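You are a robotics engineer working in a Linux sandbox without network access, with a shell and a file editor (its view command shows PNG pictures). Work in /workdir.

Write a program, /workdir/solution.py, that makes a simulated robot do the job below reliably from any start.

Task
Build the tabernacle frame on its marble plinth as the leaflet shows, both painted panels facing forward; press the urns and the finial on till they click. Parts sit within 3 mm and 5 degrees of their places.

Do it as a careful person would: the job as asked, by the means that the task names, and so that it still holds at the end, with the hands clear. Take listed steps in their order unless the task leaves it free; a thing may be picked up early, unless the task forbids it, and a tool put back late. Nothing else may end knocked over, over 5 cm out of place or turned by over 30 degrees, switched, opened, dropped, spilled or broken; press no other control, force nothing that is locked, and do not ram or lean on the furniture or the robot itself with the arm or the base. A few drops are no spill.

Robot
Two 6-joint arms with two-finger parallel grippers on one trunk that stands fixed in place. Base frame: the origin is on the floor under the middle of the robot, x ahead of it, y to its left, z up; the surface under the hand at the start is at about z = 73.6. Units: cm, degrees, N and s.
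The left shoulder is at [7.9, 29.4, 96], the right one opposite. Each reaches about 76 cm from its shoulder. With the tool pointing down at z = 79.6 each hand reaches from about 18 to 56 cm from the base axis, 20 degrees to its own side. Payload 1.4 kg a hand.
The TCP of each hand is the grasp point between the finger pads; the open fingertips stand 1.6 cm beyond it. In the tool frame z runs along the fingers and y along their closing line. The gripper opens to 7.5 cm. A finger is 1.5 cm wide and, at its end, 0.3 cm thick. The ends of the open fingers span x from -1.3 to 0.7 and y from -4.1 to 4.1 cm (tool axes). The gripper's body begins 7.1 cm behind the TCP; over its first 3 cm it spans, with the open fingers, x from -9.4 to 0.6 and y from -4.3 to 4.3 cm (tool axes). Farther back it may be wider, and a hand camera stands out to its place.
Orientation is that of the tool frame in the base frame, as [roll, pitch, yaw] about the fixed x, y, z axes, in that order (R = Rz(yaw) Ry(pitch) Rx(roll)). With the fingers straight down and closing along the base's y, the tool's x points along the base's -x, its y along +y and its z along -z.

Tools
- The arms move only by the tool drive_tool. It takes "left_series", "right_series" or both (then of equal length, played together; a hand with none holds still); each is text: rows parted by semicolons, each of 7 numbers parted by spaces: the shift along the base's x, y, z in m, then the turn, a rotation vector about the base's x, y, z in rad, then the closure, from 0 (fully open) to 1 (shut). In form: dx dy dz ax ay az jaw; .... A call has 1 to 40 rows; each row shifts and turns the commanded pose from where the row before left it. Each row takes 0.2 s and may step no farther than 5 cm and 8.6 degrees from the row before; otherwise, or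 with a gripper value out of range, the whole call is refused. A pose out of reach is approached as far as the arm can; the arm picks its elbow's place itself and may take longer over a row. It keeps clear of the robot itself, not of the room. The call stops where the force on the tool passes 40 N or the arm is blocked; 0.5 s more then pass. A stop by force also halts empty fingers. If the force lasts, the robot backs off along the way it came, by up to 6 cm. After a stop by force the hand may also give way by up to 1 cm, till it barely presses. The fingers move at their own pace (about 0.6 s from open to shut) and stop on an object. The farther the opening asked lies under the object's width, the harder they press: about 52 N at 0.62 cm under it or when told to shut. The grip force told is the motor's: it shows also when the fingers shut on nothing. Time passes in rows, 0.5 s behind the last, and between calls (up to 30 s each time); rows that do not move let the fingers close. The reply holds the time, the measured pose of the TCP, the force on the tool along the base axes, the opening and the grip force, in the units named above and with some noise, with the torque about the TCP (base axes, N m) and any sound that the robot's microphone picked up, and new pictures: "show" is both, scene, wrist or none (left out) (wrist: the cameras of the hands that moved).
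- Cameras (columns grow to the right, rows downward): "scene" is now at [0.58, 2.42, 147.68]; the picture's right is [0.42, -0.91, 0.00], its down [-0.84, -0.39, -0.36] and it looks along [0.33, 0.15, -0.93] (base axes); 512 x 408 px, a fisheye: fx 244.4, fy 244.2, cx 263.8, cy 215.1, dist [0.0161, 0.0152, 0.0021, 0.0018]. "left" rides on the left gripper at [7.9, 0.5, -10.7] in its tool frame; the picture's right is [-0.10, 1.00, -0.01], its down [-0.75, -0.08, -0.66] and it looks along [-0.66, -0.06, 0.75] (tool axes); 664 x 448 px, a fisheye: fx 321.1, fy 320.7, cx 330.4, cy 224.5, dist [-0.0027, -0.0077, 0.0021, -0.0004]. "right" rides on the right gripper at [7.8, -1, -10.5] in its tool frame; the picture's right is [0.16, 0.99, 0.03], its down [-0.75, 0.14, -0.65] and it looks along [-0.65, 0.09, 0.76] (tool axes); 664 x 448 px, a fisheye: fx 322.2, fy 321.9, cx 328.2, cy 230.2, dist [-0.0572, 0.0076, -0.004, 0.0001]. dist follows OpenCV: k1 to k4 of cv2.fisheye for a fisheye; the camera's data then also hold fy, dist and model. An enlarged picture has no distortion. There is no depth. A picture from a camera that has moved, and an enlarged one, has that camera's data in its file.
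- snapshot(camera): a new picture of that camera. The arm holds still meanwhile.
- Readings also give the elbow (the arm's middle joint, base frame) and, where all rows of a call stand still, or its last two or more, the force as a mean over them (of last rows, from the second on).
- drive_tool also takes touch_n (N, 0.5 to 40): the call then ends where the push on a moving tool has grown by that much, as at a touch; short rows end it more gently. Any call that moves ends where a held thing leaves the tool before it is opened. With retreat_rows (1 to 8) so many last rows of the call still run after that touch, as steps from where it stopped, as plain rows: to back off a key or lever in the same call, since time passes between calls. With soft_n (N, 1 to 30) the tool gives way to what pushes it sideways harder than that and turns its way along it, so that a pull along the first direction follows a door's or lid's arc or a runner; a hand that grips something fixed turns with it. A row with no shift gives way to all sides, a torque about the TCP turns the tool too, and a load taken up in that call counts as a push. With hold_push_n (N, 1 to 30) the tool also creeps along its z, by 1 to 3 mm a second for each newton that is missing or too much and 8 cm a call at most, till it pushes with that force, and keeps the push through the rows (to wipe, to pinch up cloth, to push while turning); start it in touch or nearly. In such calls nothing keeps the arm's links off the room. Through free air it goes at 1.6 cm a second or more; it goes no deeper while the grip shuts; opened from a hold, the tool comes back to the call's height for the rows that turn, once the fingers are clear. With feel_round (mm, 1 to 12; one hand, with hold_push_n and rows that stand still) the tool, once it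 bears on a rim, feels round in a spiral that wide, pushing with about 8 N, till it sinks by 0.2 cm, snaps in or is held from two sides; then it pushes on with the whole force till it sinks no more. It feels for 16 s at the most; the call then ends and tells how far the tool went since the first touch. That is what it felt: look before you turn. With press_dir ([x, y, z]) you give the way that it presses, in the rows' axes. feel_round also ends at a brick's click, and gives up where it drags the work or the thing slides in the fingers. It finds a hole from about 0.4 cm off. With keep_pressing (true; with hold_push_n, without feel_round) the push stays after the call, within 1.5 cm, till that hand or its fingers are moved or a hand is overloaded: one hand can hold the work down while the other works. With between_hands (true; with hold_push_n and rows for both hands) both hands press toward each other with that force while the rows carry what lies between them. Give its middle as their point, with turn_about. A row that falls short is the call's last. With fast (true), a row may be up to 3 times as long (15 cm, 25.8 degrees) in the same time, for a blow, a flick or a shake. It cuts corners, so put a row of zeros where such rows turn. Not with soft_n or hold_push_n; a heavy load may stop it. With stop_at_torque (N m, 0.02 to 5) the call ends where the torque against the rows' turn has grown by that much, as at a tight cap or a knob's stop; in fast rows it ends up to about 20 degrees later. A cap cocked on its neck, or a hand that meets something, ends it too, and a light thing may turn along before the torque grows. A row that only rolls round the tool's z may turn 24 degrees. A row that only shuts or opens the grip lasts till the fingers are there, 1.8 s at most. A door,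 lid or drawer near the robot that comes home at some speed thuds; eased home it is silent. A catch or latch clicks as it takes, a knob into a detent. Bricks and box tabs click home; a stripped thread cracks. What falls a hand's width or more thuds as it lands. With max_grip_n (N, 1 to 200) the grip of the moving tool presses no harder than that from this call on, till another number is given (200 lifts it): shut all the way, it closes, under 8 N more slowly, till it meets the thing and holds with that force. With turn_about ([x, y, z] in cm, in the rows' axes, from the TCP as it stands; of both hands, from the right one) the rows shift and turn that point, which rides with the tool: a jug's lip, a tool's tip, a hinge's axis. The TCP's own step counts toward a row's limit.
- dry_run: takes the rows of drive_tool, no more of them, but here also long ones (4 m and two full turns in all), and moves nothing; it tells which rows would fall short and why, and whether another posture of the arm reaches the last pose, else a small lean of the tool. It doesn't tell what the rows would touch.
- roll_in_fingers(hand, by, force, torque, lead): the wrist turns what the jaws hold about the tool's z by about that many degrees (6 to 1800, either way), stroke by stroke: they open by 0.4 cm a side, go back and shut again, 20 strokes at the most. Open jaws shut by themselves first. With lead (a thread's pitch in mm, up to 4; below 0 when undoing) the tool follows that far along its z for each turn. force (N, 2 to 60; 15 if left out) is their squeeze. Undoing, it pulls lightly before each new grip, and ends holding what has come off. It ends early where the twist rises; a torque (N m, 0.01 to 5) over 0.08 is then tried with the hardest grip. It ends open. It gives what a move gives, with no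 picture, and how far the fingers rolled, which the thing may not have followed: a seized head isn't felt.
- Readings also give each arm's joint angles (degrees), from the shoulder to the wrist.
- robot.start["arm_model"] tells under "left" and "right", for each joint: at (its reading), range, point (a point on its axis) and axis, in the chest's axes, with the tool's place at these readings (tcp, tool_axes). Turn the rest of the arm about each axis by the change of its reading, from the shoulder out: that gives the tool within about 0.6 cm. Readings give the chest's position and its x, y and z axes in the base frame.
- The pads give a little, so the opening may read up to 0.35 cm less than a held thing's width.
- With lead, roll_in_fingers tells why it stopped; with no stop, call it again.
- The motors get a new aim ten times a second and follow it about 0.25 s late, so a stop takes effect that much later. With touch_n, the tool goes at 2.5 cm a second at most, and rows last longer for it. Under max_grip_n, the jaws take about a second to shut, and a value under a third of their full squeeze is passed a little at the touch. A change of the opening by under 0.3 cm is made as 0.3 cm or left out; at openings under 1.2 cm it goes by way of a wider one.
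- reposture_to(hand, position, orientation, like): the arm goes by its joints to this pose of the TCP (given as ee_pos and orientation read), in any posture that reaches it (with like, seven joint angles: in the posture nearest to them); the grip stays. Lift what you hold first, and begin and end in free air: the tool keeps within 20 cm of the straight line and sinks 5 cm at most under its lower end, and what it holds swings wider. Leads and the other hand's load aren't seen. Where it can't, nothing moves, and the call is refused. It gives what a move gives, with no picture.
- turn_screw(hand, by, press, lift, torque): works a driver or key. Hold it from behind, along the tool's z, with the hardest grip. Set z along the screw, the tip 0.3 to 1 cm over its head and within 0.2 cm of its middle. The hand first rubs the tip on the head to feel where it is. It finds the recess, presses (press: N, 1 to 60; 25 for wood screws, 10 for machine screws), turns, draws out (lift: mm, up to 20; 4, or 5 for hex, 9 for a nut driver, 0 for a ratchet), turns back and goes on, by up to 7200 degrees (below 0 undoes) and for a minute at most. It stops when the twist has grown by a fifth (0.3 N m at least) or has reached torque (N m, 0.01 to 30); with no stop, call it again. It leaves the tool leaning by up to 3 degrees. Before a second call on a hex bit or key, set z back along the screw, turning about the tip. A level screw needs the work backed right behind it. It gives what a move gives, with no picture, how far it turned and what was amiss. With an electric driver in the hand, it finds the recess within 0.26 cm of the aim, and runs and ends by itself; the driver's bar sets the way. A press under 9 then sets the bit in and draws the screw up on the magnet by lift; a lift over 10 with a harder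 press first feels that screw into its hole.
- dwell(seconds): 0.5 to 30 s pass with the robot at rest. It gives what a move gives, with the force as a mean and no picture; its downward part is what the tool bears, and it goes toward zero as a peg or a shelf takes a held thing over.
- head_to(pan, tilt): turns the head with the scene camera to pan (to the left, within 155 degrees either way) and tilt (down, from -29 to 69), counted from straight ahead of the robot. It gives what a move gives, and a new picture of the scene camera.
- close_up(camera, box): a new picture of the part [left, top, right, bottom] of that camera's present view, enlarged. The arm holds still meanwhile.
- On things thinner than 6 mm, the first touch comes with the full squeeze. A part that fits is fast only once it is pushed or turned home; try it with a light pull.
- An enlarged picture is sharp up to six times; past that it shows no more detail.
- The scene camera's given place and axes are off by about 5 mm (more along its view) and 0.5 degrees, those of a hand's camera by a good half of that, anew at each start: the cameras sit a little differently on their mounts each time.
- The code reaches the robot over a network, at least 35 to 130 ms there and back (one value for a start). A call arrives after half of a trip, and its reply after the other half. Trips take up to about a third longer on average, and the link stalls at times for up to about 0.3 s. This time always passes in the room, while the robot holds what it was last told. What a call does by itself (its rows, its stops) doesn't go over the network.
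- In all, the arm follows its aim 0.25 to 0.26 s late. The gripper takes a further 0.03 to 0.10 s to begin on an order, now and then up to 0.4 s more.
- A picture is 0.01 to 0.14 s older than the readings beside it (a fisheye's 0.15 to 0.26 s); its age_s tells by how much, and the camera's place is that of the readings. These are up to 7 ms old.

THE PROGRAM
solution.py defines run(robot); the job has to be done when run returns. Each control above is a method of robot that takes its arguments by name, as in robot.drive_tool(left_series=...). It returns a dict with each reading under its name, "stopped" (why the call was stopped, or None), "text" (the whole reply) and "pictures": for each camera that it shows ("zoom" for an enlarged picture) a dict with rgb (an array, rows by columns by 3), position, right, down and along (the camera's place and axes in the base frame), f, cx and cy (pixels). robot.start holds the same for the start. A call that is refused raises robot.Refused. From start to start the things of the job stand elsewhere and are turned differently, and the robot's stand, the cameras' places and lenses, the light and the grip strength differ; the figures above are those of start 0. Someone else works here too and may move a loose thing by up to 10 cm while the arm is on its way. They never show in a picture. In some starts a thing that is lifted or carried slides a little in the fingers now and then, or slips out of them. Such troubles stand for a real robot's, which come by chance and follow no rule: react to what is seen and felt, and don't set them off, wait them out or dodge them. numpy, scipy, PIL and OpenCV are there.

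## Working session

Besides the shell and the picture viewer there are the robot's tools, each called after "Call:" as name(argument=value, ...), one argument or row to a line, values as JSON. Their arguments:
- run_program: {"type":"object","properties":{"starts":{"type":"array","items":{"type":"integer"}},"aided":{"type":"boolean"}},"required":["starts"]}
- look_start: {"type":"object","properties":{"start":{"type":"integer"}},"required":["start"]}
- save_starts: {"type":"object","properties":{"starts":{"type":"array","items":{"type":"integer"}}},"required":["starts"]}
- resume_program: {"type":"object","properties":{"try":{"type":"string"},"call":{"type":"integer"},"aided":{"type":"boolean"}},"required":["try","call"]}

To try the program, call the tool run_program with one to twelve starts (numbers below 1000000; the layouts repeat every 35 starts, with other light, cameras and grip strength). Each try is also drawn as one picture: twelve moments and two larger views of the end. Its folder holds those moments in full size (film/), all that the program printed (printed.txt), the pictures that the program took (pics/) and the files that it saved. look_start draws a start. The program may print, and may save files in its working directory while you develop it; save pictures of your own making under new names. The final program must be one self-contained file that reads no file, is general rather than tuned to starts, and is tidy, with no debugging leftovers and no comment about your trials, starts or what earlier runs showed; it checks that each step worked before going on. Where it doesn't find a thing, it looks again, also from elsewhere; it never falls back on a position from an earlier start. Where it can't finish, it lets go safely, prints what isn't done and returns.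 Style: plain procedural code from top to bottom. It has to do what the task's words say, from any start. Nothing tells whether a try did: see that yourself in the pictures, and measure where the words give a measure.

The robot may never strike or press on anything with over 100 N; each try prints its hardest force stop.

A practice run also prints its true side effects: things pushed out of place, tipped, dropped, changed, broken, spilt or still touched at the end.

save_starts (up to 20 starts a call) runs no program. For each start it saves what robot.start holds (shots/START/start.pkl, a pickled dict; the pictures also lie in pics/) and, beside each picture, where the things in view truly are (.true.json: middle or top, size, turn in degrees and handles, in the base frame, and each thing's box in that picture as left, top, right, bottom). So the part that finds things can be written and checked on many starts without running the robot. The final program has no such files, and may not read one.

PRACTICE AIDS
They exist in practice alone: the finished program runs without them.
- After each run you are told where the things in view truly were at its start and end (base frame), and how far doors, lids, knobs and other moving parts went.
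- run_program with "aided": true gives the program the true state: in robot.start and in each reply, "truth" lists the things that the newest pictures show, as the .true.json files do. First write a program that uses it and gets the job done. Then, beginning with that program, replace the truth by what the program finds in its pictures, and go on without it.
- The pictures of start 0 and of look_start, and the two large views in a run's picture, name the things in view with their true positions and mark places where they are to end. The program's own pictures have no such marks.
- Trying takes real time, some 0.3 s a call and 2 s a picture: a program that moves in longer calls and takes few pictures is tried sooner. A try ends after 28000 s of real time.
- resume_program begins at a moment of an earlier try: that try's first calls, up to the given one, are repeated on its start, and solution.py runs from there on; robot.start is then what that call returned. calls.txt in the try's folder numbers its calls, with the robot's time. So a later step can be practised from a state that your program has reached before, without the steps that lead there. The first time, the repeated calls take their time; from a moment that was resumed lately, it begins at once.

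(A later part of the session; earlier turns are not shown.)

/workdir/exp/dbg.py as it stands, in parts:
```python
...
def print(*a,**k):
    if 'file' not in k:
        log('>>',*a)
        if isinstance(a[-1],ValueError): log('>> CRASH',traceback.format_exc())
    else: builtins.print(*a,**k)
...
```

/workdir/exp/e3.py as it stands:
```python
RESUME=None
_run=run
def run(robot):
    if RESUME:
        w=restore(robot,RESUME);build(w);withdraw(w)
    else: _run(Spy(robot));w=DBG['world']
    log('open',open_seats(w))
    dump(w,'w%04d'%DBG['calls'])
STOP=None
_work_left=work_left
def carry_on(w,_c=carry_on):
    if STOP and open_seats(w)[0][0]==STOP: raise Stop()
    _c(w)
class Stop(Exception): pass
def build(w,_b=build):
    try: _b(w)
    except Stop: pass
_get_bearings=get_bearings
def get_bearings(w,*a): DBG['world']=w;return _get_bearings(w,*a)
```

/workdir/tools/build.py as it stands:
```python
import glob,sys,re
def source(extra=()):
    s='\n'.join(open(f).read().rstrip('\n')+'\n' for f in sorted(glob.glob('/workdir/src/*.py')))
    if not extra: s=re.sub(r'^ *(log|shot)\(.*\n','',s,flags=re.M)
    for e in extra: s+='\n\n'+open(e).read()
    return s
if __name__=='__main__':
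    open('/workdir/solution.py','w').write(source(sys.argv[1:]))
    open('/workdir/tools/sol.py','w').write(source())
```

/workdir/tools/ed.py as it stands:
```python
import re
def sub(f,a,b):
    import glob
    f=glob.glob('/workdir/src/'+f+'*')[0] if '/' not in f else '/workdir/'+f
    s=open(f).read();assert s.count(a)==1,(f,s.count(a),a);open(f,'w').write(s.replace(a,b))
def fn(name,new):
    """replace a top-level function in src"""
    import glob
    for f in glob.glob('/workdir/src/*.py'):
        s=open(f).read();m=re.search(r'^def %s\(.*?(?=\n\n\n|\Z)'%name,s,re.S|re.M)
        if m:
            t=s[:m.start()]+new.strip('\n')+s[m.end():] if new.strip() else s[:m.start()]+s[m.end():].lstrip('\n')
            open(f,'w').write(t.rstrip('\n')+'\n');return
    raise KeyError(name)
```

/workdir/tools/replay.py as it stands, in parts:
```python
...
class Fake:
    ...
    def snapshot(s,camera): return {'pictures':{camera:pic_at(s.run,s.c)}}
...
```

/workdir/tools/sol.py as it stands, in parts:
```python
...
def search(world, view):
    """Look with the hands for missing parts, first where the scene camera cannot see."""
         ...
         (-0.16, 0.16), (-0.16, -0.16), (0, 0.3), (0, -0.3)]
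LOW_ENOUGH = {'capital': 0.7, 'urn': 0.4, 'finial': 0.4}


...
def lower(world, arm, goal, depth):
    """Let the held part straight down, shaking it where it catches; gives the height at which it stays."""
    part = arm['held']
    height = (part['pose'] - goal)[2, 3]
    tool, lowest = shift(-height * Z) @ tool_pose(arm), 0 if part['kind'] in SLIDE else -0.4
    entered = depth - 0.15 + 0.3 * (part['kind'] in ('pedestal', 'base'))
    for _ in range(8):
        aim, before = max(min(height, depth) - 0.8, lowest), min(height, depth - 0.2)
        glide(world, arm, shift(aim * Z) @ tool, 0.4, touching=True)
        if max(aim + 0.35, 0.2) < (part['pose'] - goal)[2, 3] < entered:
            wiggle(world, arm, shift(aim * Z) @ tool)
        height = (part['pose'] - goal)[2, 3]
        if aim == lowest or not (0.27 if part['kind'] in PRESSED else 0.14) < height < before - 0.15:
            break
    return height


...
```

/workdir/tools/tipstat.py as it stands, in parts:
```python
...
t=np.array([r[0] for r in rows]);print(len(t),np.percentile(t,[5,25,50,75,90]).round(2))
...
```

Call:
resume_program(
  try="061_start200",
  call=235,
  aided=true,
)

```text
start 200: the program ran to its end; ended at 601 s after 90 calls; force stops 0; side effects: tb base2 is still touched; picture: runs/068_start200/film.png
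truly, at the start (base frame, cm): marble plinth middle [49.2, 8.4, 76.7], turned -113.0 degrees; blue pedestal middle [58.8, -19.9, 77.6], turned -9.0 degrees; column base middle [49.6, -35.0, 76.4], turned 53.0 degrees; red column middle [45.6, -18.9, 80.7], turned -49.0 degrees; column capital middle [39.6, 9.2, 75.9], turned 165.0 degrees; blue pedestal middle [38.9, -1.9, 77.6], turned 118.0 degrees; column base middle [29.3, -22.6, 76.4], turned 10.0 degrees; red column middle [46.3, -24.5, 80.7], turned 81.0 degrees; column capital middle [59.5, -33.0, 75.9], turned 161.0 degrees; blue apron panel middle [58.5, 5.6, 76.9], turned 83.0 degrees; gilt sill middle [54.9, 34.2, 75.7], turned -94.0 degrees; landscape panel middle [54.0, -26.6, 81.4], turned -24.0 degrees; blue frieze middle [46.8, 32.8, 77.1], turned 84.0 degrees; gilt cornice middle [36.3, 36.0, 76.0], turned 71.0 degrees; gilt pediment middle [66.5, 35.1, 77.3], turned -68.0 degrees; gilt urn middle [28.3, -30.2, 76.3], turned -83.0 degrees
truly, at the end (base frame, cm): marble plinth middle [49.3, 8.3, 76.7], turned -114.0 degrees; blue pedestal middle [46.9, 1.6, 80.0], turned 66.0 degrees; column base middle [49.6, -35.0, 76.4], turned 53.0 degrees; red column middle [45.6, -18.9, 80.7], turned -49.0 degrees; column capital middle [39.6, 9.2, 75.9], turned 165.0 degrees; blue pedestal middle [55.8, 12.8, 79.9], turned -38.0 degrees; column base middle [51.7, 14.9, 82.8], turned 77.0 degrees; red column middle [46.3, -24.5, 80.7], turned 81.0 degrees; column capital middle [59.5, -33.0, 75.9], turned 161.0 degrees; blue apron panel middle [49.3, 8.4, 78.2], turned -114.0 degrees; gilt sill middle [52.2, 6.5, 81.6], turned 46.0 degrees; landscape panel middle [54.0, -26.6, 81.4], turned -24.0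 degrees; blue frieze middle [46.8, 32.8, 77.1], turned 84.0 degrees; gilt cornice middle [36.3, 36.0, 76.0], turned 71.0 degrees; gilt pediment middle [66.5, 35.1, 77.3], turned -68.0 degrees; gilt urn middle [28.3, -30.2, 76.3], turned -83.0 degrees
regrip [51.45, 14.03, 84.16] 2.8
0 [[51.47, 14.0, 84.1], [51.47, 14.0, 84.11]] [2.63, -1.19, 2.33] [('base', [52.1, 14.9, 82.3], 81.0, 0), ('sill', [49.2, 8.4, 80.5], 66.0, 0)]
JOLT 36 [[53.83, 13.05, 87.33], [51.44, 13.99, 84.21]] [] [('base', [51.7, 14.9, 82.8], 77.0, 3), ('sill', [52.2, 6.5, 81.6], 46.0, 21)]
```

```bash
cd /workdir && cat > exp/jolt2.py <<'E'
import numpy as np
def run(robot):
    rng=np.random.default_rng(2)
    def go(d,jaw=1,n=2,still=2):
        rows=['%f %f %f 0 0 0 %f'%(*(np.array(d)/100/n),jaw)]*n+['0 0 0 0 0 0 %f'%jaw]*still
        return robot.drive_tool(left_series='; '.join(rows))
    def sill():
        return [(t['name'][-4:],t['centre'],t['yaw'],t['tilt']) for t in robot.snapshot(camera='left')['truth'] if 'sill' in t['name'] or ('base' in t['name'] and t['centre'][2]>80)]
    last=None;zs=[]
    go([0,0,.3])
    for k in range(220):
        d=np.array([*rng.normal(0,.15,2),rng.uniform(-.1,.1)])
        a=go(d);b=go(-d+[0,0,np.clip(84.15-a['left_ee_pos'][2],-.15,.15)*.6])
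        p=np.array([a['left_ee_pos'],b['left_ee_pos']]);zs+=list(p[:,2])
        heard=[l for r in (a,b) for l in r['text'].split('\n') if 'heard' in l]
        if k%55==5: print(k,p.tolist(),a['left_mean force'],sill())
        if last is not None and (np.abs(p-last).max()>.4 or heard):
            print('JOLT',k,last.tolist(),p.tolist(),heard,sill());break
        last=p
    print(k,np.percentile(zs,[0,5,50,95,100]))
E
cp exp/jolt2.py solution.py
```

```text
(no output)
```

Call:
resume_program(
  try="061_start200",
  call=235,
  aided=true,
)

```text
start 200: the program ran to its end; ended at 1079 s after 445 calls; force stops 0; side effects: tb base2 is still touched; picture: runs/069_start200/film.png
truly, at the start (base frame, cm): marble plinth middle [49.2, 8.4, 76.7], turned -113.0 degrees; blue pedestal middle [58.8, -19.9, 77.6], turned -9.0 degrees; column base middle [49.6, -35.0, 76.4], turned 53.0 degrees; red column middle [45.6, -18.9, 80.7], turned -49.0 degrees; column capital middle [39.6, 9.2, 75.9], turned 165.0 degrees; blue pedestal middle [38.9, -1.9, 77.6], turned 118.0 degrees; column base middle [29.3, -22.6, 76.4], turned 10.0 degrees; red column middle [46.3, -24.5, 80.7], turned 81.0 degrees; column capital middle [59.5, -33.0, 75.9], turned 161.0 degrees; blue apron panel middle [58.5, 5.6, 76.9], turned 83.0 degrees; gilt sill middle [54.9, 34.2, 75.7], turned -94.0 degrees; landscape panel middle [54.0, -26.6, 81.4], turned -24.0 degrees; blue frieze middle [46.8, 32.8, 77.1], turned 84.0 degrees; gilt cornice middle [36.3, 36.0, 76.0], turned 71.0 degrees; gilt pediment middle [66.5, 35.1, 77.3], turned -68.0 degrees; gilt urn middle [28.3, -30.2, 76.3], turned -83.0 degrees
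truly, at the end (base frame, cm): marble plinth middle [49.2, 8.4, 76.7], turned -113.0 degrees; blue pedestal middle [46.3, 1.9, 79.5], turned 67.0 degrees; column base middle [49.6, -35.0, 76.4], turned 53.0 degrees; red column middle [45.6, -18.9, 80.7], turned -49.0 degrees; column capital middle [39.6, 9.2, 75.9], turned 165.0 degrees; blue pedestal middle [52.0, 14.9, 79.5], turned -23.0 degrees; column base middle [52.0, 14.9, 82.5], turned 79.0 degrees; red column middle [46.3, -24.5, 80.7], turned 81.0 degrees; column capital middle [59.5, -33.0, 75.9], turned 161.0 degrees; blue apron panel middle [49.2, 8.4, 78.2], turned -114.0 degrees; gilt sill middle [49.2, 8.4, 80.5], turned 66.0 degrees; landscape panel middle [54.0, -26.6, 81.4], turned -24.0 degrees; blue frieze middle [46.8, 32.8, 77.1], turned 84.0 degrees; gilt cornice middle [36.3, 36.0, 76.0], turned 71.0 degrees; gilt pediment middle [66.5, 35.1, 77.3], turned -68.0 degrees; gilt urn middle [28.3, -30.2, 76.3], turned -83.0 degrees
5 [[51.52, 14.01, 84.12], [51.48, 13.96, 84.12]] [0.7, -0.53, -0.1] [('base', [52.1, 14.9, 82.5], 81.0, 1), ('sill', [49.2, 8.4, 80.5], 66.0, 0)]
60 [[51.63, 14.03, 84.53], [51.56, 13.9, 84.51]] [-4.43, 1.73, -0.2] [('base', [52.2, 14.8, 82.9], 80.0, 1), ('sill', [49.2, 8.4, 80.5], 66.0, 0)]
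115 [[51.53, 14.02, 84.13], [51.48, 13.96, 84.11]] [-4.71, 1.44, -0.09] [('base', [52.0, 14.9, 82.5], 79.0, 1), ('sill', [49.2, 8.4, 80.5], 66.0, 0)]
170 [[51.53, 13.96, 84.27], [51.53, 13.96, 84.27]] [-2.64, 1.09, 0.13] [('base', [52.1, 14.9, 82.7], 79.0, 1), ('sill', [49.2, 8.4, 80.5], 66.0, 0)]
219 [83.88   84.0195 84.14   84.311  84.53  ]
```

```bash
cd /workdir && cat > exp/jolt3.py <<'E'
import numpy as np
def run(robot):
    rng=np.random.default_rng(3)
    def go(d,jaw=1,n=2,still=2):
        rows=['%f %f %f 0 0 0 %f'%(*(np.array(d)/100/n),jaw)]*n+['0 0 0 0 0 0 %f'%jaw]*still
        return robot.drive_tool(left_series='; '.join(rows))
    def base():
        return [(round(t['centre'][2]-82.3,1),t['tilt']) for t in robot.snapshot(camera='left')['truth'] if 'base' in t['name'] and t['centre'][2]>80]
    def to(p,jaw,tol):
        r=go([0,0,0],jaw,1,1)
        for _ in range(14):
            e=p-np.array(r['left_ee_pos'])
            if abs(e[2])<tol and np.hypot(*e[:2])<.15: break
            r=go(np.clip(e*.7,-.12,.12),jaw)
        return np.array(r['left_ee_pos'])
    p0=np.array([51.52,13.96,83.86]);out=[]
    for k in range(50):
        h=0.2+0.4*k/50
        p=to(p0+[0,0,h],1,.05)
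        d=np.array([*rng.normal(0,.15,2),0]);p=np.array(go(d)['left_ee_pos'])
        go([0,0,0],.54,1);go([0,0,0],.42,1);go(-d,.42)
        b=base();out.append('%.2f:%s'%(p[2]-p0[2],b[0] if b else None))
        if not b or b[0][1]>12: break
        to(np.array([51.5,13.98,83.95]),.42,.1);p0=np.array(go([0,0,0],1,1)['left_ee_pos'])
    print(' '.join(out))
E
cp exp/jolt3.py solution.py; python tools/tipstat.py 47 capital all | grep -o "l0.00:[-0-9.]*" | cut -d: -f2 | python -c "
import sys,numpy as np
v=np.array([float(x) for x in sys.stdin]);print(len(v),np.percentile(v,[2,10,25,50,75,90,98]))"
python tools/tipstat.py 47 base all | grep -o " l-0.0[0-9]:[-0-9.]*" | cut -d: -f2 | sort -n | tr '\n' ' '; echo; python tools/tipstat.py 47 base all | grep "w:" | cut -d' ' -f2,7-
```

```text
97 [-0.1216 -0.064   0.01    0.08    0.16    0.234   0.31  ]
-0.05 -0.03 -0.03 -0.02 -0.02 -0. 0. 0. 0.01 0.01 0.01 0.02 0.02 0.02 0.02 0.02 0.02 0.02 0.02 0.03 0.03 0.03 0.03 0.03 0.03 0.04 0.04 0.04 0.04 0.04 0.04 0.04 0.04 0.04 0.04 0.04 0.05 0.05 0.05 0.05 0.05 0.06 0.06 0.06 0.06 0.06 0.06 0.06 0.06 0.06 0.07 0.07 0.07 0.08 0.08 0.08 0.08 0.09 0.09 0.09 0.09 0.09 0.09 0.09 0.09 0.1 0.1 0.1 0.1 0.1 0.1 0.1 0.11 0.11 0.12 0.12 0.12 0.13 0.13 0.13 0.14 0.14 0.16 0.17 0.17 0.17 0.18 0.19 0.2 0.2 0.2 0.24 0.28 0.29 0.47 0.49 0.56 0.7 0.71 0.73 0.74 0.78 0.79 0.81 
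049_start163 l-0.04:0.73 w:0.73 l-0.04:0.07
060_start150 l-0.02:0.49 w:0.04
053_start174 l-0.04:0.78 w:0.77 l-0.04:0.7 w:0.07
056_start138 l-0.02:0.79 w:0.78 l-0.02:0.03
049_start160 w:0.78 l-0.05:0.81 w:0.78 l-0.05:0.05
049_start167 l-0.04:0.74 w:0.07
053_start165 l-0.04:0.56 w:0.01
060_start152 l-0.06:0.71 w:0.04
047_start118 l-0.03:0.47 w:-0.04
```

Call:
resume_program(
  try="061_start200",
  call=235,
  aided=true,
)

```text
start 200: the program ran to its end; ended at 1576 s after 867 calls; force stops 0; side effects: the hand isn't clear of tb sill; picture: runs/070_start200/film.png
truly, at the start (base frame, cm): marble plinth middle [49.2, 8.4, 76.7], turned -113.0 degrees; blue pedestal middle [58.8, -19.9, 77.6], turned -9.0 degrees; column base middle [49.6, -35.0, 76.4], turned 53.0 degrees; red column middle [45.6, -18.9, 80.7], turned -49.0 degrees; column capital middle [39.6, 9.2, 75.9], turned 165.0 degrees; blue pedestal middle [38.9, -1.9, 77.6], turned 118.0 degrees; column base middle [29.3, -22.6, 76.4], turned 10.0 degrees; red column middle [46.3, -24.5, 80.7], turned 81.0 degrees; column capital middle [59.5, -33.0, 75.9], turned 161.0 degrees; blue apron panel middle [58.5, 5.6, 76.9], turned 83.0 degrees; gilt sill middle [54.9, 34.2, 75.7], turned -94.0 degrees; landscape panel middle [54.0, -26.6, 81.4], turned -24.0 degrees; blue frieze middle [46.8, 32.8, 77.1], turned 84.0 degrees; gilt cornice middle [36.3, 36.0, 76.0], turned 71.0 degrees; gilt pediment middle [66.5, 35.1, 77.3], turned -68.0 degrees; gilt urn middle [28.3, -30.2, 76.3], turned -83.0 degrees
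truly, at the end (base frame, cm): marble plinth middle [49.2, 8.4, 76.7], turned -113.0 degrees; blue pedestal middle [46.3, 1.8, 79.5], turned 66.0 degrees; column base middle [49.6, -35.0, 76.4], turned 53.0 degrees; red column middle [45.6, -18.9, 80.7], turned -49.0 degrees; column capital middle [39.6, 9.2, 75.9], turned 165.0 degrees; blue pedestal middle [52.0, 14.9, 79.5], turned -23.0 degrees; column base middle [52.7, 14.6, 82.8], turned 77.0 degrees; red column middle [46.3, -24.5, 80.7], turned 81.0 degrees; column capital middle [59.5, -33.0, 75.9], turned 161.0 degrees; blue apron panel middle [49.2, 8.4, 78.2], turned -114.0 degrees; gilt sill middle [49.1, 8.4, 80.5], turned 67.0 degrees; landscape panel middle [54.0, -26.6, 81.4], turned -24.0 degrees; blue frieze middle [46.8, 32.8, 77.1], turned 84.0 degrees; gilt cornice middle [36.3, 36.0, 76.0], turned 71.0 degrees; gilt pediment middle [66.5, 35.1, 77.3], turned -68.0 degrees; gilt urn middle [28.3, -30.2, 76.3], turned -83.0 degrees
0.15:(0.0, 0) 0.19:(0.0, 0) 0.25:(0.0, 0) 0.34:(0.0, 0) 0.45:(0.0, 0) 0.44:(0.0, 0) 0.29:(0.0, 0) 0.27:(0.0, 0) 0.32:(0.0, 0) 0.32:(0.0, 0) 0.36:(0.0, 0) 0.48:(0.0, 0) 0.33:(0.0, 0) 0.49:(0.0, 0) 0.36:(0.0, 0) 0.39:(0.0, 0) 0.45:(0.0, 0) 0.32:(0.0, 0) 0.66:(0.0, 0) 0.41:(0.0, 0) 0.33:(0.0, 0) 0.32:(0.0, 0) 0.37:(0.0, 0) 0.56:(0.0, 0) 0.34:(0.0, 0) 0.41:(0.0, 0) 0.36:(0.0, 0) 0.47:(0.0, 0) 0.62:(0.0, 0) 0.49:(0.0, 0) 0.44:(0.0, 0) 0.59:(0.0, 0) 0.58:(0.0, 0) 0.62:(0.0, 0) 0.73:(0.0, 0) 0.50:(0.0, 0) 0.90:(0.5, 24)
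```

```bash
cd /workdir/tools && cat > e.py <<'E'
from ed import *
sub('85',"""LOW_ENOUGH = {'capital': 0.7, 'urn': 0.4, 'finial': 0.4}
""","""LOW_ENOUGH = {'capital': 0.7, 'base': 0.55, 'urn': 0.4, 'finial': 0.4}

# Parts that are not pushed onto their seats but drop the last bit; a push on a base can jolt the loose sill.
LOWEST_AIM = {'capital': 0, 'base': 0.25}
""")
sub('85',"0 if part['kind'] in SLIDE else -0.4","LOWEST_AIM.get(part['kind'], -0.4)")
E
python e.py; cd /workdir; grep -n "LOWEST_AIM" src/*.py; python - <<'E'
import glob,re,numpy as np,collections
N=collections.Counter()
for f in sorted(glob.glob('/workdir/runs/*_start*/log.txt')):
    if int(f.split('/')[-2][:3])<41: continue
    kind=None;st=0
    for l in open(f):
        m=re.search(r'== (\w+)',l)
        if m: kind=m[1];st=0
        if ' low ' in l or ' wig ' in l:
            if not st: N[kind]+=1
            st=4
            v=np.array(re.search(r'\[([^\]]*)\]',l)[1].split(),float)
            if np.hypot(*v[:2])>.9: print(f.split('/')[-2],kind,l.strip()[:90])
        elif st>1 and ' d ' in l:
            st-=1
            m=re.search(r' d \w (\w) (\d+) \[([^\]]*)\] miss \[([^\]]*)\]',l)
            if m and m[1]=='F' and int(m[2])<=4 and np.linalg.norm(np.array(m[4].split(),float))>.75: print(f.split('/')[-2],kind,l.strip()[:90])
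print(N)
E
```

```text
src/85_skill.py:14:LOWEST_AIM = {'capital': 0, 'base': 0.25}
src/85_skill.py:158:    tool, lowest = shift(-height * Z) @ tool_pose(arm), LOWEST_AIM.get(part['kind'], -0.4)
043_start125 pediment 579 1332s     low -0.05 [ 0.95 -0.41  1.04] [-0.8 -2.4 -0.2] [ 1. -1.  4.]
048_start133 pediment 509 1097s     low -0.05 [ 0.95 -0.4   0.85] [-0.8 -1.7 -0. ] [2. 0. 4.]
048_start133 pediment 520 1124s     low -0.05 [ 1.05 -0.12  0.86] [-0.7 -2.5 -0.1] [ 2. -0.  4.]
Counter({'pedestal': 135, 'base': 134, 'column': 128, 'capital': 126, 'urn': 113, 'apron': 89, 'sill': 66, 'landscape': 63, 'frieze': 60, 'cornice': 60, 'pediment': 59, 'finial': 57})
```

```bash
cd /workdir && sed -i "s/^STOP=None/STOP='column'/" exp/e3.py && python tools/build.py exp/dbg.py exp/e3.py && sed -i "s/^STOP='column'/STOP=None/" exp/e3.py && grep -n "^STOP" solution.py exp/e3.py
```

```text
solution.py:2576:STOP='column'
exp/e3.py:9:STOP=None
```

Call:
run_program(
  starts=[80,83,91,95,128,108,146],
  aided=true,
)

```text
start 80: the program ran to its end; ended at 643 s after 297 calls; force stops 0; side effects: none; picture: runs/071_start80/film.png
truly, at the start (base frame, cm): marble plinth middle [47.0, 19.6, 77.1], turned -103.0 degrees; blue pedestal middle [38.2, 18.9, 78.0], turned 9.0 degrees; column base middle [53.2, -28.0, 76.8], turned 39.0 degrees; red column middle [45.9, -10.8, 81.3], turned 46.0 degrees; column capital middle [53.2, -21.6, 76.3], turned 57.0 degrees; blue pedestal middle [35.3, -2.5, 78.0], turned -113.0 degrees; red column middle [45.7, -15.7, 81.3], turned -58.0 degrees; column capital middle [51.3, -0.9, 76.3], turned -10.0 degrees; blue apron panel middle [56.8, 17.3, 77.3], turned 87.0 degrees; gilt sill middle [31.0, 23.7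, 76.1], turned 91.0 degrees; landscape panel middle [56.7, -15.6, 81.9], turned 152.0 degrees; blue frieze middle [38.8, 55.3, 77.6], turned -73.0 degrees; gilt cornice middle [52.0, 51.6, 76.4], turned 108.0 degrees; gilt pediment middle [63.7, 50.9, 77.7], turned 23.0 degrees; gilt urn middle [34.6, 9.8, 76.7], turned -136.0 degrees; gilt urn middle [42.6, -25.3, 76.7], turned 143.0 degrees
truly, at the end (base frame, cm): marble plinth middle [47.0, 19.6, 77.1], turned -103.0 degrees; blue pedestal middle [45.4, 12.5, 79.9], turned -103.0 degrees; column base middle [48.6, 26.7, 82.8], turned 153.0 degrees; red column middle [45.9, -10.8, 81.3], turned 46.0 degrees; column capital middle [53.2, -21.6, 76.3], turned 57.0 degrees; blue pedestal middle [48.6, 26.7, 79.9], turned 77.0 degrees; column base middle [45.4, 12.5, 82.8], turned 114.0 degrees; red column middle [45.7, -15.7, 81.3], turned -58.0 degrees; column capital middle [51.3, -0.9, 76.3], turned -10.0 degrees; gilt sill middle [47.0, 19.6, 81.0], turned -103.0 degrees; landscape panel middle [56.7, -15.6, 81.9], turned 152.0 degrees; blue frieze middle [38.8, 55.3, 77.6], turned -73.0 degrees; gilt cornice middle [52.0, 51.6, 76.4], turned 108.0 degrees; gilt pediment middle [63.7, 50.9, 77.7], turned 23.0 degrees; gilt urn middle [34.6, 9.8, 76.7], turned -136.0 degrees; gilt urn middle [42.6, -25.3, 76.7], turned 143.0 degrees

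start 83: the program ran to its end; ended at 646 s after 310 calls; force stops 0; side effects: none; picture: runs/071_start83/film.png
truly, at the start (base frame, cm): marble plinth middle [43.1, 8.9, 77.1], turned 2.0 degrees; blue pedestal middle [35.9, -8.9, 77.9], turned -98.0 degrees; column base middle [71.3, -15.6, 76.7], turned 70.0 degrees; red column middle [55.8, -16.4, 81.1], turned 102.0 degrees; column capital middle [53.0, 20.1, 76.3], turned 13.0 degrees; blue pedestal middle [49.0, -40.1, 77.9], turned 68.0 degrees; column base middle [37.5, -4.1, 76.7], turned 10.0 degrees; red column middle [56.9, -25.0, 81.1], turned 118.0 degrees; column capital middle [49.0, -7.3, 76.3], turned -127.0 degrees; blue apron panel middle [60.8, 7.5, 77.2], turned 94.0 degrees; gilt sill middle [50.8, 34.8, 76.1], turned -88.0 degrees; landscape panel middle [64.7, -21.8, 81.8], turned 1.0 degrees; blue frieze middle [42.9, 34.5, 77.5], turned 89.0 degrees; gilt cornice middle [35.4, 26.4, 76.4], turned -89.0 degrees; gilt pediment middle [62.3, 40.0, 77.7], turned 49.0 degrees; gilt urn middle [58.6, -2.9, 76.6], turned -45.0 degrees
truly, at the end (base frame, cm): marble plinth middle [43.1, 8.9, 77.1], turned 2.0 degrees; column base middle [36.0, 8.7, 82.7], turned 89.0 degrees; red column middle [55.8, -16.4, 81.1], turned 102.0 degrees; column capital middle [53.0, 20.1, 76.3], turned 13.0 degrees; blue pedestal middle [36.0, 8.7, 79.8], turned 92.0 degrees; column base middle [50.3, 9.2, 82.7], turned 11.0 degrees; red column middle [42.1, -36.3, 81.1], turned 124.0 degrees; column capital middle [49.0, -7.3, 76.3], turned -127.0 degrees; gilt sill middle [43.2, 9.0, 80.9], turned 2.0 degrees; landscape panel middle [41.3, -26.8, 81.8], turned 0.0 degrees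; blue frieze middle [42.9, 34.5, 77.5], turned 89.0 degrees; gilt cornice middle [35.4, 26.4, 76.4], turned -89.0 degrees; gilt pediment middle [62.3, 40.0, 77.7], turned 49.0 degrees; gilt urn middle [58.6, -2.9, 76.6], turned -45.0 degrees; gilt urn middle [59.7, -28.0, 76.6], turned -122.0 degrees; red finial middle [44.3, -2.4, 76.5], turned -93.0 degrees

start 91: the program ran to its end; ended at 595 s after 278 calls; force stops 0; side effects: none; picture: runs/071_start91/film.png
truly, at the start (base frame, cm): marble plinth middle [39.3, 4.0, 76.4], turned -107.0 degrees; blue pedestal middle [36.2, -9.5, 77.3], turned 172.0 degrees; column base middle [51.7, 9.8, 76.1], turned -101.0 degrees; red column middle [49.7, -24.0, 80.4], turned 50.0 degrees; column capital middle [31.9, -30.0, 75.7], turned -127.0 degrees; blue pedestal middle [30.2, -13.8, 77.3], turned -119.0 degrees; column base middle [66.2, -30.3, 76.1], turned 53.0 degrees; red column middle [50.1, -30.4, 80.4], turned 169.0 degrees; blue apron panel middle [55.6, 3.8, 76.6], turned 93.0 degrees; gilt sill middle [28.2, 36.6, 75.5], turned 89.0 degrees; landscape panel middle [57.3, -28.8, 81.0], turned -180.0 degrees; blue frieze middle [33.9, 18.3, 76.8], turned 174.0 degrees; gilt cornice middle [47.4, 29.4, 75.8], turned 93.0 degrees; gilt pediment middle [54.8, 40.6, 77.0], turned -117.0 degrees; gilt urn middle [39.0, -43.0, 76.0], turned 43.0 degrees; red finial middle [55.5, -16.2, 75.9], turned -74.0 degrees
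truly, at the end (base frame, cm): marble plinth middle [39.3, 4.0, 76.4], turned -107.0 degrees; blue pedestal middle [41.4, 10.6, 79.1], turned 162.0 degrees; column base middle [41.3, 10.6, 81.8], turned -135.0 degrees; red column middle [49.7, -24.0, 80.4], turned 50.0 degrees; column capital middle [31.9, -30.0, 75.7], turned -127.0 degrees; blue pedestal middle [37.2, -2.7, 79.1], turned -108.0 degrees; column base middle [37.1, -2.7, 81.8], turned 58.0 degrees; red column middle [50.1, -30.4, 80.4], turned 169.0 degrees; gilt sill middle [39.3, 4.0, 80.1], turned -108.0 degrees; landscape panel middle [57.3, -28.8, 81.0], turned -180.0 degrees; blue frieze middle [33.9, 18.3, 76.8], turned 174.0 degrees; gilt cornice middle [47.4, 29.4, 75.8], turned 93.0 degrees; gilt pediment middle [54.8, 40.6, 77.0], turned -117.0 degrees; gilt urn middle [58.0, -38.4, 76.0], turned 130.0 degrees; gilt urn middle [39.0, -43.0, 76.0], turned 43.0 degrees; red finial middle [55.5, -16.2, 75.9], turned -74.0 degrees

start 95: the program ran to its end; ended at 622 s after 309 calls; force stops 0; side effects: none; picture: runs/071_start95/film.png
truly, at the start (base frame, cm): marble plinth middle [49.2, 8.4, 76.7], turned -113.0 degrees; blue pedestal middle [58.8, -19.9, 77.6], turned -9.0 degrees; column base middle [49.6, -35.0, 76.4], turned 53.0 degrees; red column middle [45.6, -18.9, 80.7], turned -49.0 degrees; column capital middle [39.6, 9.2, 75.9], turned 165.0 degrees; blue pedestal middle [38.9, -1.9, 77.6], turned 118.0 degrees; column base middle [29.3, -22.6, 76.4], turned 10.0 degrees; red column middle [46.3, -24.5, 80.7], turned 81.0 degrees; column capital middle [59.5, -33.0, 75.9], turned 161.0 degrees; blue apron panel middle [58.5, 5.6, 76.9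], turned 83.0 degrees; gilt sill middle [54.9, 34.2, 75.7], turned -94.0 degrees; landscape panel middle [54.0, -26.6, 81.4], turned -24.0 degrees; blue frieze middle [46.8, 32.8, 77.1], turned 84.0 degrees; gilt cornice middle [36.3, 36.0, 76.0], turned 71.0 degrees; gilt pediment middle [66.5, 35.1, 77.3], turned -68.0 degrees; gilt urn middle [28.3, -30.2, 76.3], turned -83.0 degrees
truly, at the end (base frame, cm): marble plinth middle [49.2, 8.4, 76.7], turned -113.0 degrees; blue pedestal middle [46.3, 1.8, 79.5], turned 67.0 degrees; column base middle [46.4, 1.8, 82.3], turned 110.0 degrees; red column middle [45.6, -18.9, 80.7], turned -49.0 degrees; column capital middle [39.6, 9.2, 75.9], turned 165.0 degrees; blue pedestal middle [52.0, 14.9, 79.5], turned -23.0 degrees; column base middle [52.1, 14.9, 82.3], turned 91.0 degrees; red column middle [46.3, -24.5, 80.7], turned 81.0 degrees; column capital middle [59.5, -33.0, 75.9], turned 161.0 degrees; blue apron panel middle [49.2, 8.4, 78.2], turned -113.0 degrees; gilt sill middle [49.2, 8.3, 80.5], turned 66.0 degrees; landscape panel middle [54.0, -26.6, 81.4], turned -24.0 degrees; blue frieze middle [46.8, 32.8, 77.1], turned 84.0 degrees; gilt cornice middle [36.3, 36.0, 76.0], turned 71.0 degrees; gilt pediment middle [66.5, 35.1, 77.3], turned -68.0 degrees; gilt urn middle [28.3, -30.2, 76.3], turned -83.0 degrees

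start 128: the program ran to its end; ended at 718 s after 364 calls; force stops 0; side effects: none; picture: runs/071_start128/film.png
truly, at the start (base frame, cm): marble plinth middle [54.4, 8.0, 76.2], turned -89.0 degrees; blue pedestal middle [50.8, -39.3, 77.1], turned 105.0 degrees; column base middle [43.6, -39.8, 75.9], turned 180.0 degrees; red column middle [58.5, -18.7, 80.3], turned -100.0 degrees; column capital middle [70.2, -34.9, 75.5], turned -133.0 degrees; column base middle [46.1, -1.2, 75.9], turned 169.0 degrees; red column middle [59.7, -26.0, 80.3], turned -95.0 degrees; column capital middle [39.6, 1.6, 75.5], turned 146.0 degrees; blue apron panel middle [66.0, 8.6, 76.4], turned 95.0 degrees; gilt sill middle [57.4, 34.9, 75.3], turned 80.0 degrees; landscape panel middle [69.4, -22.5, 80.9], turned -49.0 degrees; blue frieze middle [47.5, 33.2, 76.6], turned -106.0 degrees; gilt cornice middle [39.5, 34.1, 75.6], turned 85.0 degrees; gilt pediment middle [43.4, 13.4, 76.8], turned 153.0 degrees; gilt urn middle [66.2, -1.9, 75.8], turned -139.0 degrees; gilt urn middle [47.2, -11.1, 75.8], turned -8.0 degrees
truly, at the end (base frame, cm): marble plinth middle [54.4, 8.0, 76.2], turned -89.0 degrees; blue pedestal middle [54.3, 15.1, 79.0], turned -179.0 degrees; column base middle [54.5, 0.8, 81.8], turned -121.0 degrees; red column middle [58.5, -18.7, 80.3], turned -100.0 degrees; column capital middle [70.2, -34.9, 75.5], turned -133.0 degrees; blue pedestal middle [54.5, 0.8, 79.0], turned 1.0 degrees; column base middle [54.3, 15.1, 81.8], turned -169.0 degrees; red column middle [59.7, -26.0, 80.3], turned -95.0 degrees; column capital middle [39.6, 1.6, 75.5], turned 146.0 degrees; blue apron panel middle [54.4, 8.0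, 77.7], turned -89.0 degrees; gilt sill middle [54.4, 8.0, 80.0], turned -89.0 degrees; landscape panel middle [67.2, -14.5, 80.9], turned 30.0 degrees; blue frieze middle [47.5, 33.2, 76.6], turned -106.0 degrees; gilt cornice middle [39.5, 34.1, 75.6], turned 85.0 degrees; gilt pediment middle [43.4, 13.4, 76.8], turned 153.0 degrees; gilt urn middle [66.2, -1.9, 75.8], turned -139.0 degrees

start 108: the program ran to its end; ended at 552 s after 275 calls; force stops 0; side effects: none; picture: runs/071_start108/film.png
truly, at the start (base frame, cm): marble plinth middle [48.9, -3.2, 76.4], turned 67.0 degrees; blue pedestal middle [34.5, -9.4, 77.3], turned 120.0 degrees; column base middle [60.6, -15.7, 76.1], turned -152.0 degrees; red column middle [53.9, -25.8, 80.5], turned 53.0 degrees; column capital middle [51.2, -19.7, 75.7], turned 94.0 degrees; blue pedestal middle [34.2, -21.1, 77.3], turned -168.0 degrees; column base middle [38.7, -21.7, 76.1], turned -82.0 degrees; red column middle [57.6, -30.9, 80.5], turned 50.0 degrees; column capital middle [36.6, -35.0, 75.7], turned 173.0 degrees; blue apron panel middle [61.4, 0.9, 76.6], turned 93.0 degrees; gilt sill middle [36.9, 34.2, 75.5], turned 98.0 degrees; landscape panel middle [63.0, -29.7, 81.2], turned 136.0 degrees; blue frieze middle [44.6, 28.3, 76.9], turned 105.0 degrees; gilt cornice middle [51.6, 28.4, 75.7], turned -72.0 degrees; gilt pediment middle [63.6, 27.4, 77.0], turned 67.0 degrees; gilt urn middle [36.1, -1.9, 76.0], turned -79.0 degrees
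truly, at the end (base frame, cm): marble plinth middle [48.9, -3.2, 76.4], turned 67.0 degrees; blue pedestal middle [51.7, 3.4, 79.2], turned 157.0 degrees; column base middle [46.0, -9.8, 82.0], turned -131.0 degrees; red column middle [53.9, -25.8, 80.5], turned 53.0 degrees; column capital middle [51.2, -19.7, 75.7], turned 94.0 degrees; blue pedestal middle [46.0, -9.8, 79.2], turned -113.0 degrees; column base middle [51.7, 3.4, 82.0], turned -96.0 degrees; red column middle [57.6, -30.9, 80.5], turned 50.0 degrees; column capital middle [36.6, -35.0, 75.7], turned 173.0 degrees; blue apron panel middle [48.9, -3.2, 77.9], turned -113.0 degrees; gilt sill middle [48.9, -3.2, 80.3], turned -113.0 degrees; landscape panel middle [63.0, -29.7, 81.2], turned 136.0 degrees; blue frieze middle [44.6, 28.3, 76.9], turned 105.0 degrees; gilt cornice middle [51.6, 28.4, 75.7], turned -72.0 degrees; gilt pediment middle [63.6, 27.4, 77.0], turned 67.0 degrees; gilt urn middle [36.1, -1.9, 76.0], turned -79.0 degrees

start 146: the program ran to its end; ended at 554 s after 280 calls; force stops 0; side effects: none; picture: runs/071_start146/film.png
truly, at the start (base frame, cm): marble plinth middle [44.6, 10.3, 76.7], turned 132.0 degrees; blue pedestal middle [57.0, 2.3, 77.5], turned -100.0 degrees; column base middle [44.4, -24.7, 76.3], turned 178.0 degrees; red column middle [53.5, -12.4, 80.7], turned 75.0 degrees; column capital middle [35.3, -6.1, 75.9], turned -16.0 degrees; blue pedestal middle [61.4, -6.8, 77.5], turned 21.0 degrees; column base middle [39.6, -34.6, 76.3], turned 3.0 degrees; red column middle [54.2, -21.7, 80.7], turned -101.0 degrees; column capital middle [37.6, -10.2, 75.9], turned -63.0 degrees; blue apron panel middle [61.8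, 14.3, 76.8], turned 91.0 degrees; gilt sill middle [36.8, 40.9, 75.7], turned 95.0 degrees; landscape panel middle [65.0, -15.1, 81.4], turned 27.0 degrees; blue frieze middle [45.4, 40.8, 77.1], turned 90.0 degrees; gilt cornice middle [54.6, 42.0, 76.0], turned 89.0 degrees; gilt pediment middle [63.7, 52.7, 77.3], turned -93.0 degrees; gilt urn middle [34.2, -1.2, 76.3], turned -78.0 degrees
truly, at the end (base frame, cm): marble plinth middle [44.6, 10.3, 76.7], turned 132.0 degrees; blue pedestal middle [39.8, 15.6, 79.4], turned -138.0 degrees; column base middle [39.8, 15.6, 82.3], turned -115.0 degrees; red column middle [53.5, -12.4, 80.7], turned 75.0 degrees; column capital middle [35.3, -6.1, 75.9], turned -16.0 degrees; blue pedestal middle [49.4, 4.9, 79.4], turned 42.0 degrees; column base middle [49.4, 5.0, 82.3], turned 21.0 degrees; red column middle [54.2, -21.7, 80.7], turned -101.0 degrees; column capital middle [37.6, -10.2, 75.9], turned -63.0 degrees; gilt sill middle [44.5, 10.3, 80.5], turned -48.0 degrees; landscape panel middle [65.0, -15.1, 81.4], turned 27.0 degrees; blue frieze middle [45.4, 40.8, 77.1], turned 90.0 degrees; gilt cornice middle [54.6, 42.0, 76.0], turned 89.0 degrees; gilt pediment middle [63.7, 52.7, 77.3], turned -93.0 degrees; gilt urn middle [34.2, -1.2, 76.3], turned -78.0 degrees; gilt urn middle [60.0, -30.0, 76.3], turned 63.0 degrees
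```

```bash
cd /workdir && python tools/sum.py 071 2>&1 | cut -c1-250 | grep -v "END\|Not done"; python tools/tipstat.py 71 base all
```

```text
071_start108: {12 miss } +apron/l apron/r(83 m0.94 s0.4) pedes/r~*~~ pedes/r +sill/l sill/r base/r {248 miss } base/r
071_start128: {12 miss landscape, pedestal} {48 miss landscape, pedestal} {50 miss } +apron/l apron/l pedes/rp {119 miss } pedes/rp~~ +lands/r pedes/rp
   [178 Setback: the right arm cannot reach that far] {188 miss } pedes/rp(200 m0.24 s0.4)(203 m0.23 s0.0)
   [204 Setback: the pedestal has turned in the fingers](207 m0.23 s0.0)(209 m0.28 s0.0) {231 miss } pedes/lp~~ sill/l base/l {340 miss } base/r
071_start146: {12 miss finial} {51 miss finial} {53 miss finial} {56 miss } +apron/l apron/l pedes/l pedes/lp sill/l base/r {250 miss } base/r(272 m0.69 s0.0)
071_start80: {12 miss } apron/l {46 miss } apron/l pedes/l pedes/l~ sill/l +base/r base/l {223 miss } base/rp
   [244 Setback: the grip on the base no longer suits its seat] {268 miss } base/l
071_start83: {12 miss } apron/l***~ pedes/l~~ pedes/r sill/l base/l {233 miss } +lands/r +colum/r base/rp
071_start91: {12 miss } +apron/l apron/r pedes/l pedes/r sill/l base/l {218 miss } base/rp
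   [230 Setback: the fingers missed the base] {246 miss } base/rp
071_start95: {12 miss } +finia/l +apron/r apron/l pedes/l pedes/rp~*~* sill/l base/l {276 miss } base/r
14 [-0.09  0.02  0.15  0.32  1.17]
-0.15 071_start80 288 3.0 10 2.87 l0.25:0.33
-0.05 071_start91 200 2.8 10 2.71 l0.25:0.26
-0.04 071_start95 300 2.9 15 2.81 l0.25:0.46
-0.01 071_start80 205 3.0 5 2.96 l0.25:0.29
0.13 071_start108 230 2.9 25 2.94 l0.25:0.52
0.14 071_start128 323 2.9 10 2.9 l0.25:0.24
0.14 071_start83 216 2.9 10 2.86 l0.25:0.08
0.16 071_start128 356 2.9 30 2.9 l0.25:0.45
0.25 071_start146 271 2.9 25 2.91 l0.25:0.32
0.29 071_start146 233 2.9 25 2.88 l0.25:0.32
0.33 071_start95 258 2.9 25 2.89 l0.25:0.28
0.34 071_start108 267 2.9 25 2.94 l0.25:0.27
1.52 071_start91 270 0.7 50 0.61 l0.25:0.24
1.67 071_start83 302 0.8 50 0.65 l0.25:0.53
```

```bash
cd /workdir && python tools/build.py && awk 'length>120' solution.py; grep -c "DBG\|pickle" solution.py; python -c "import solution" && cp solution.py final_072.py && rm -rf src_bak072 && cp -r src src_bak072 && md5sum solution.py
```

```text
0
466a952555fcb2ef46f48f94116b66f1  solution.py
```

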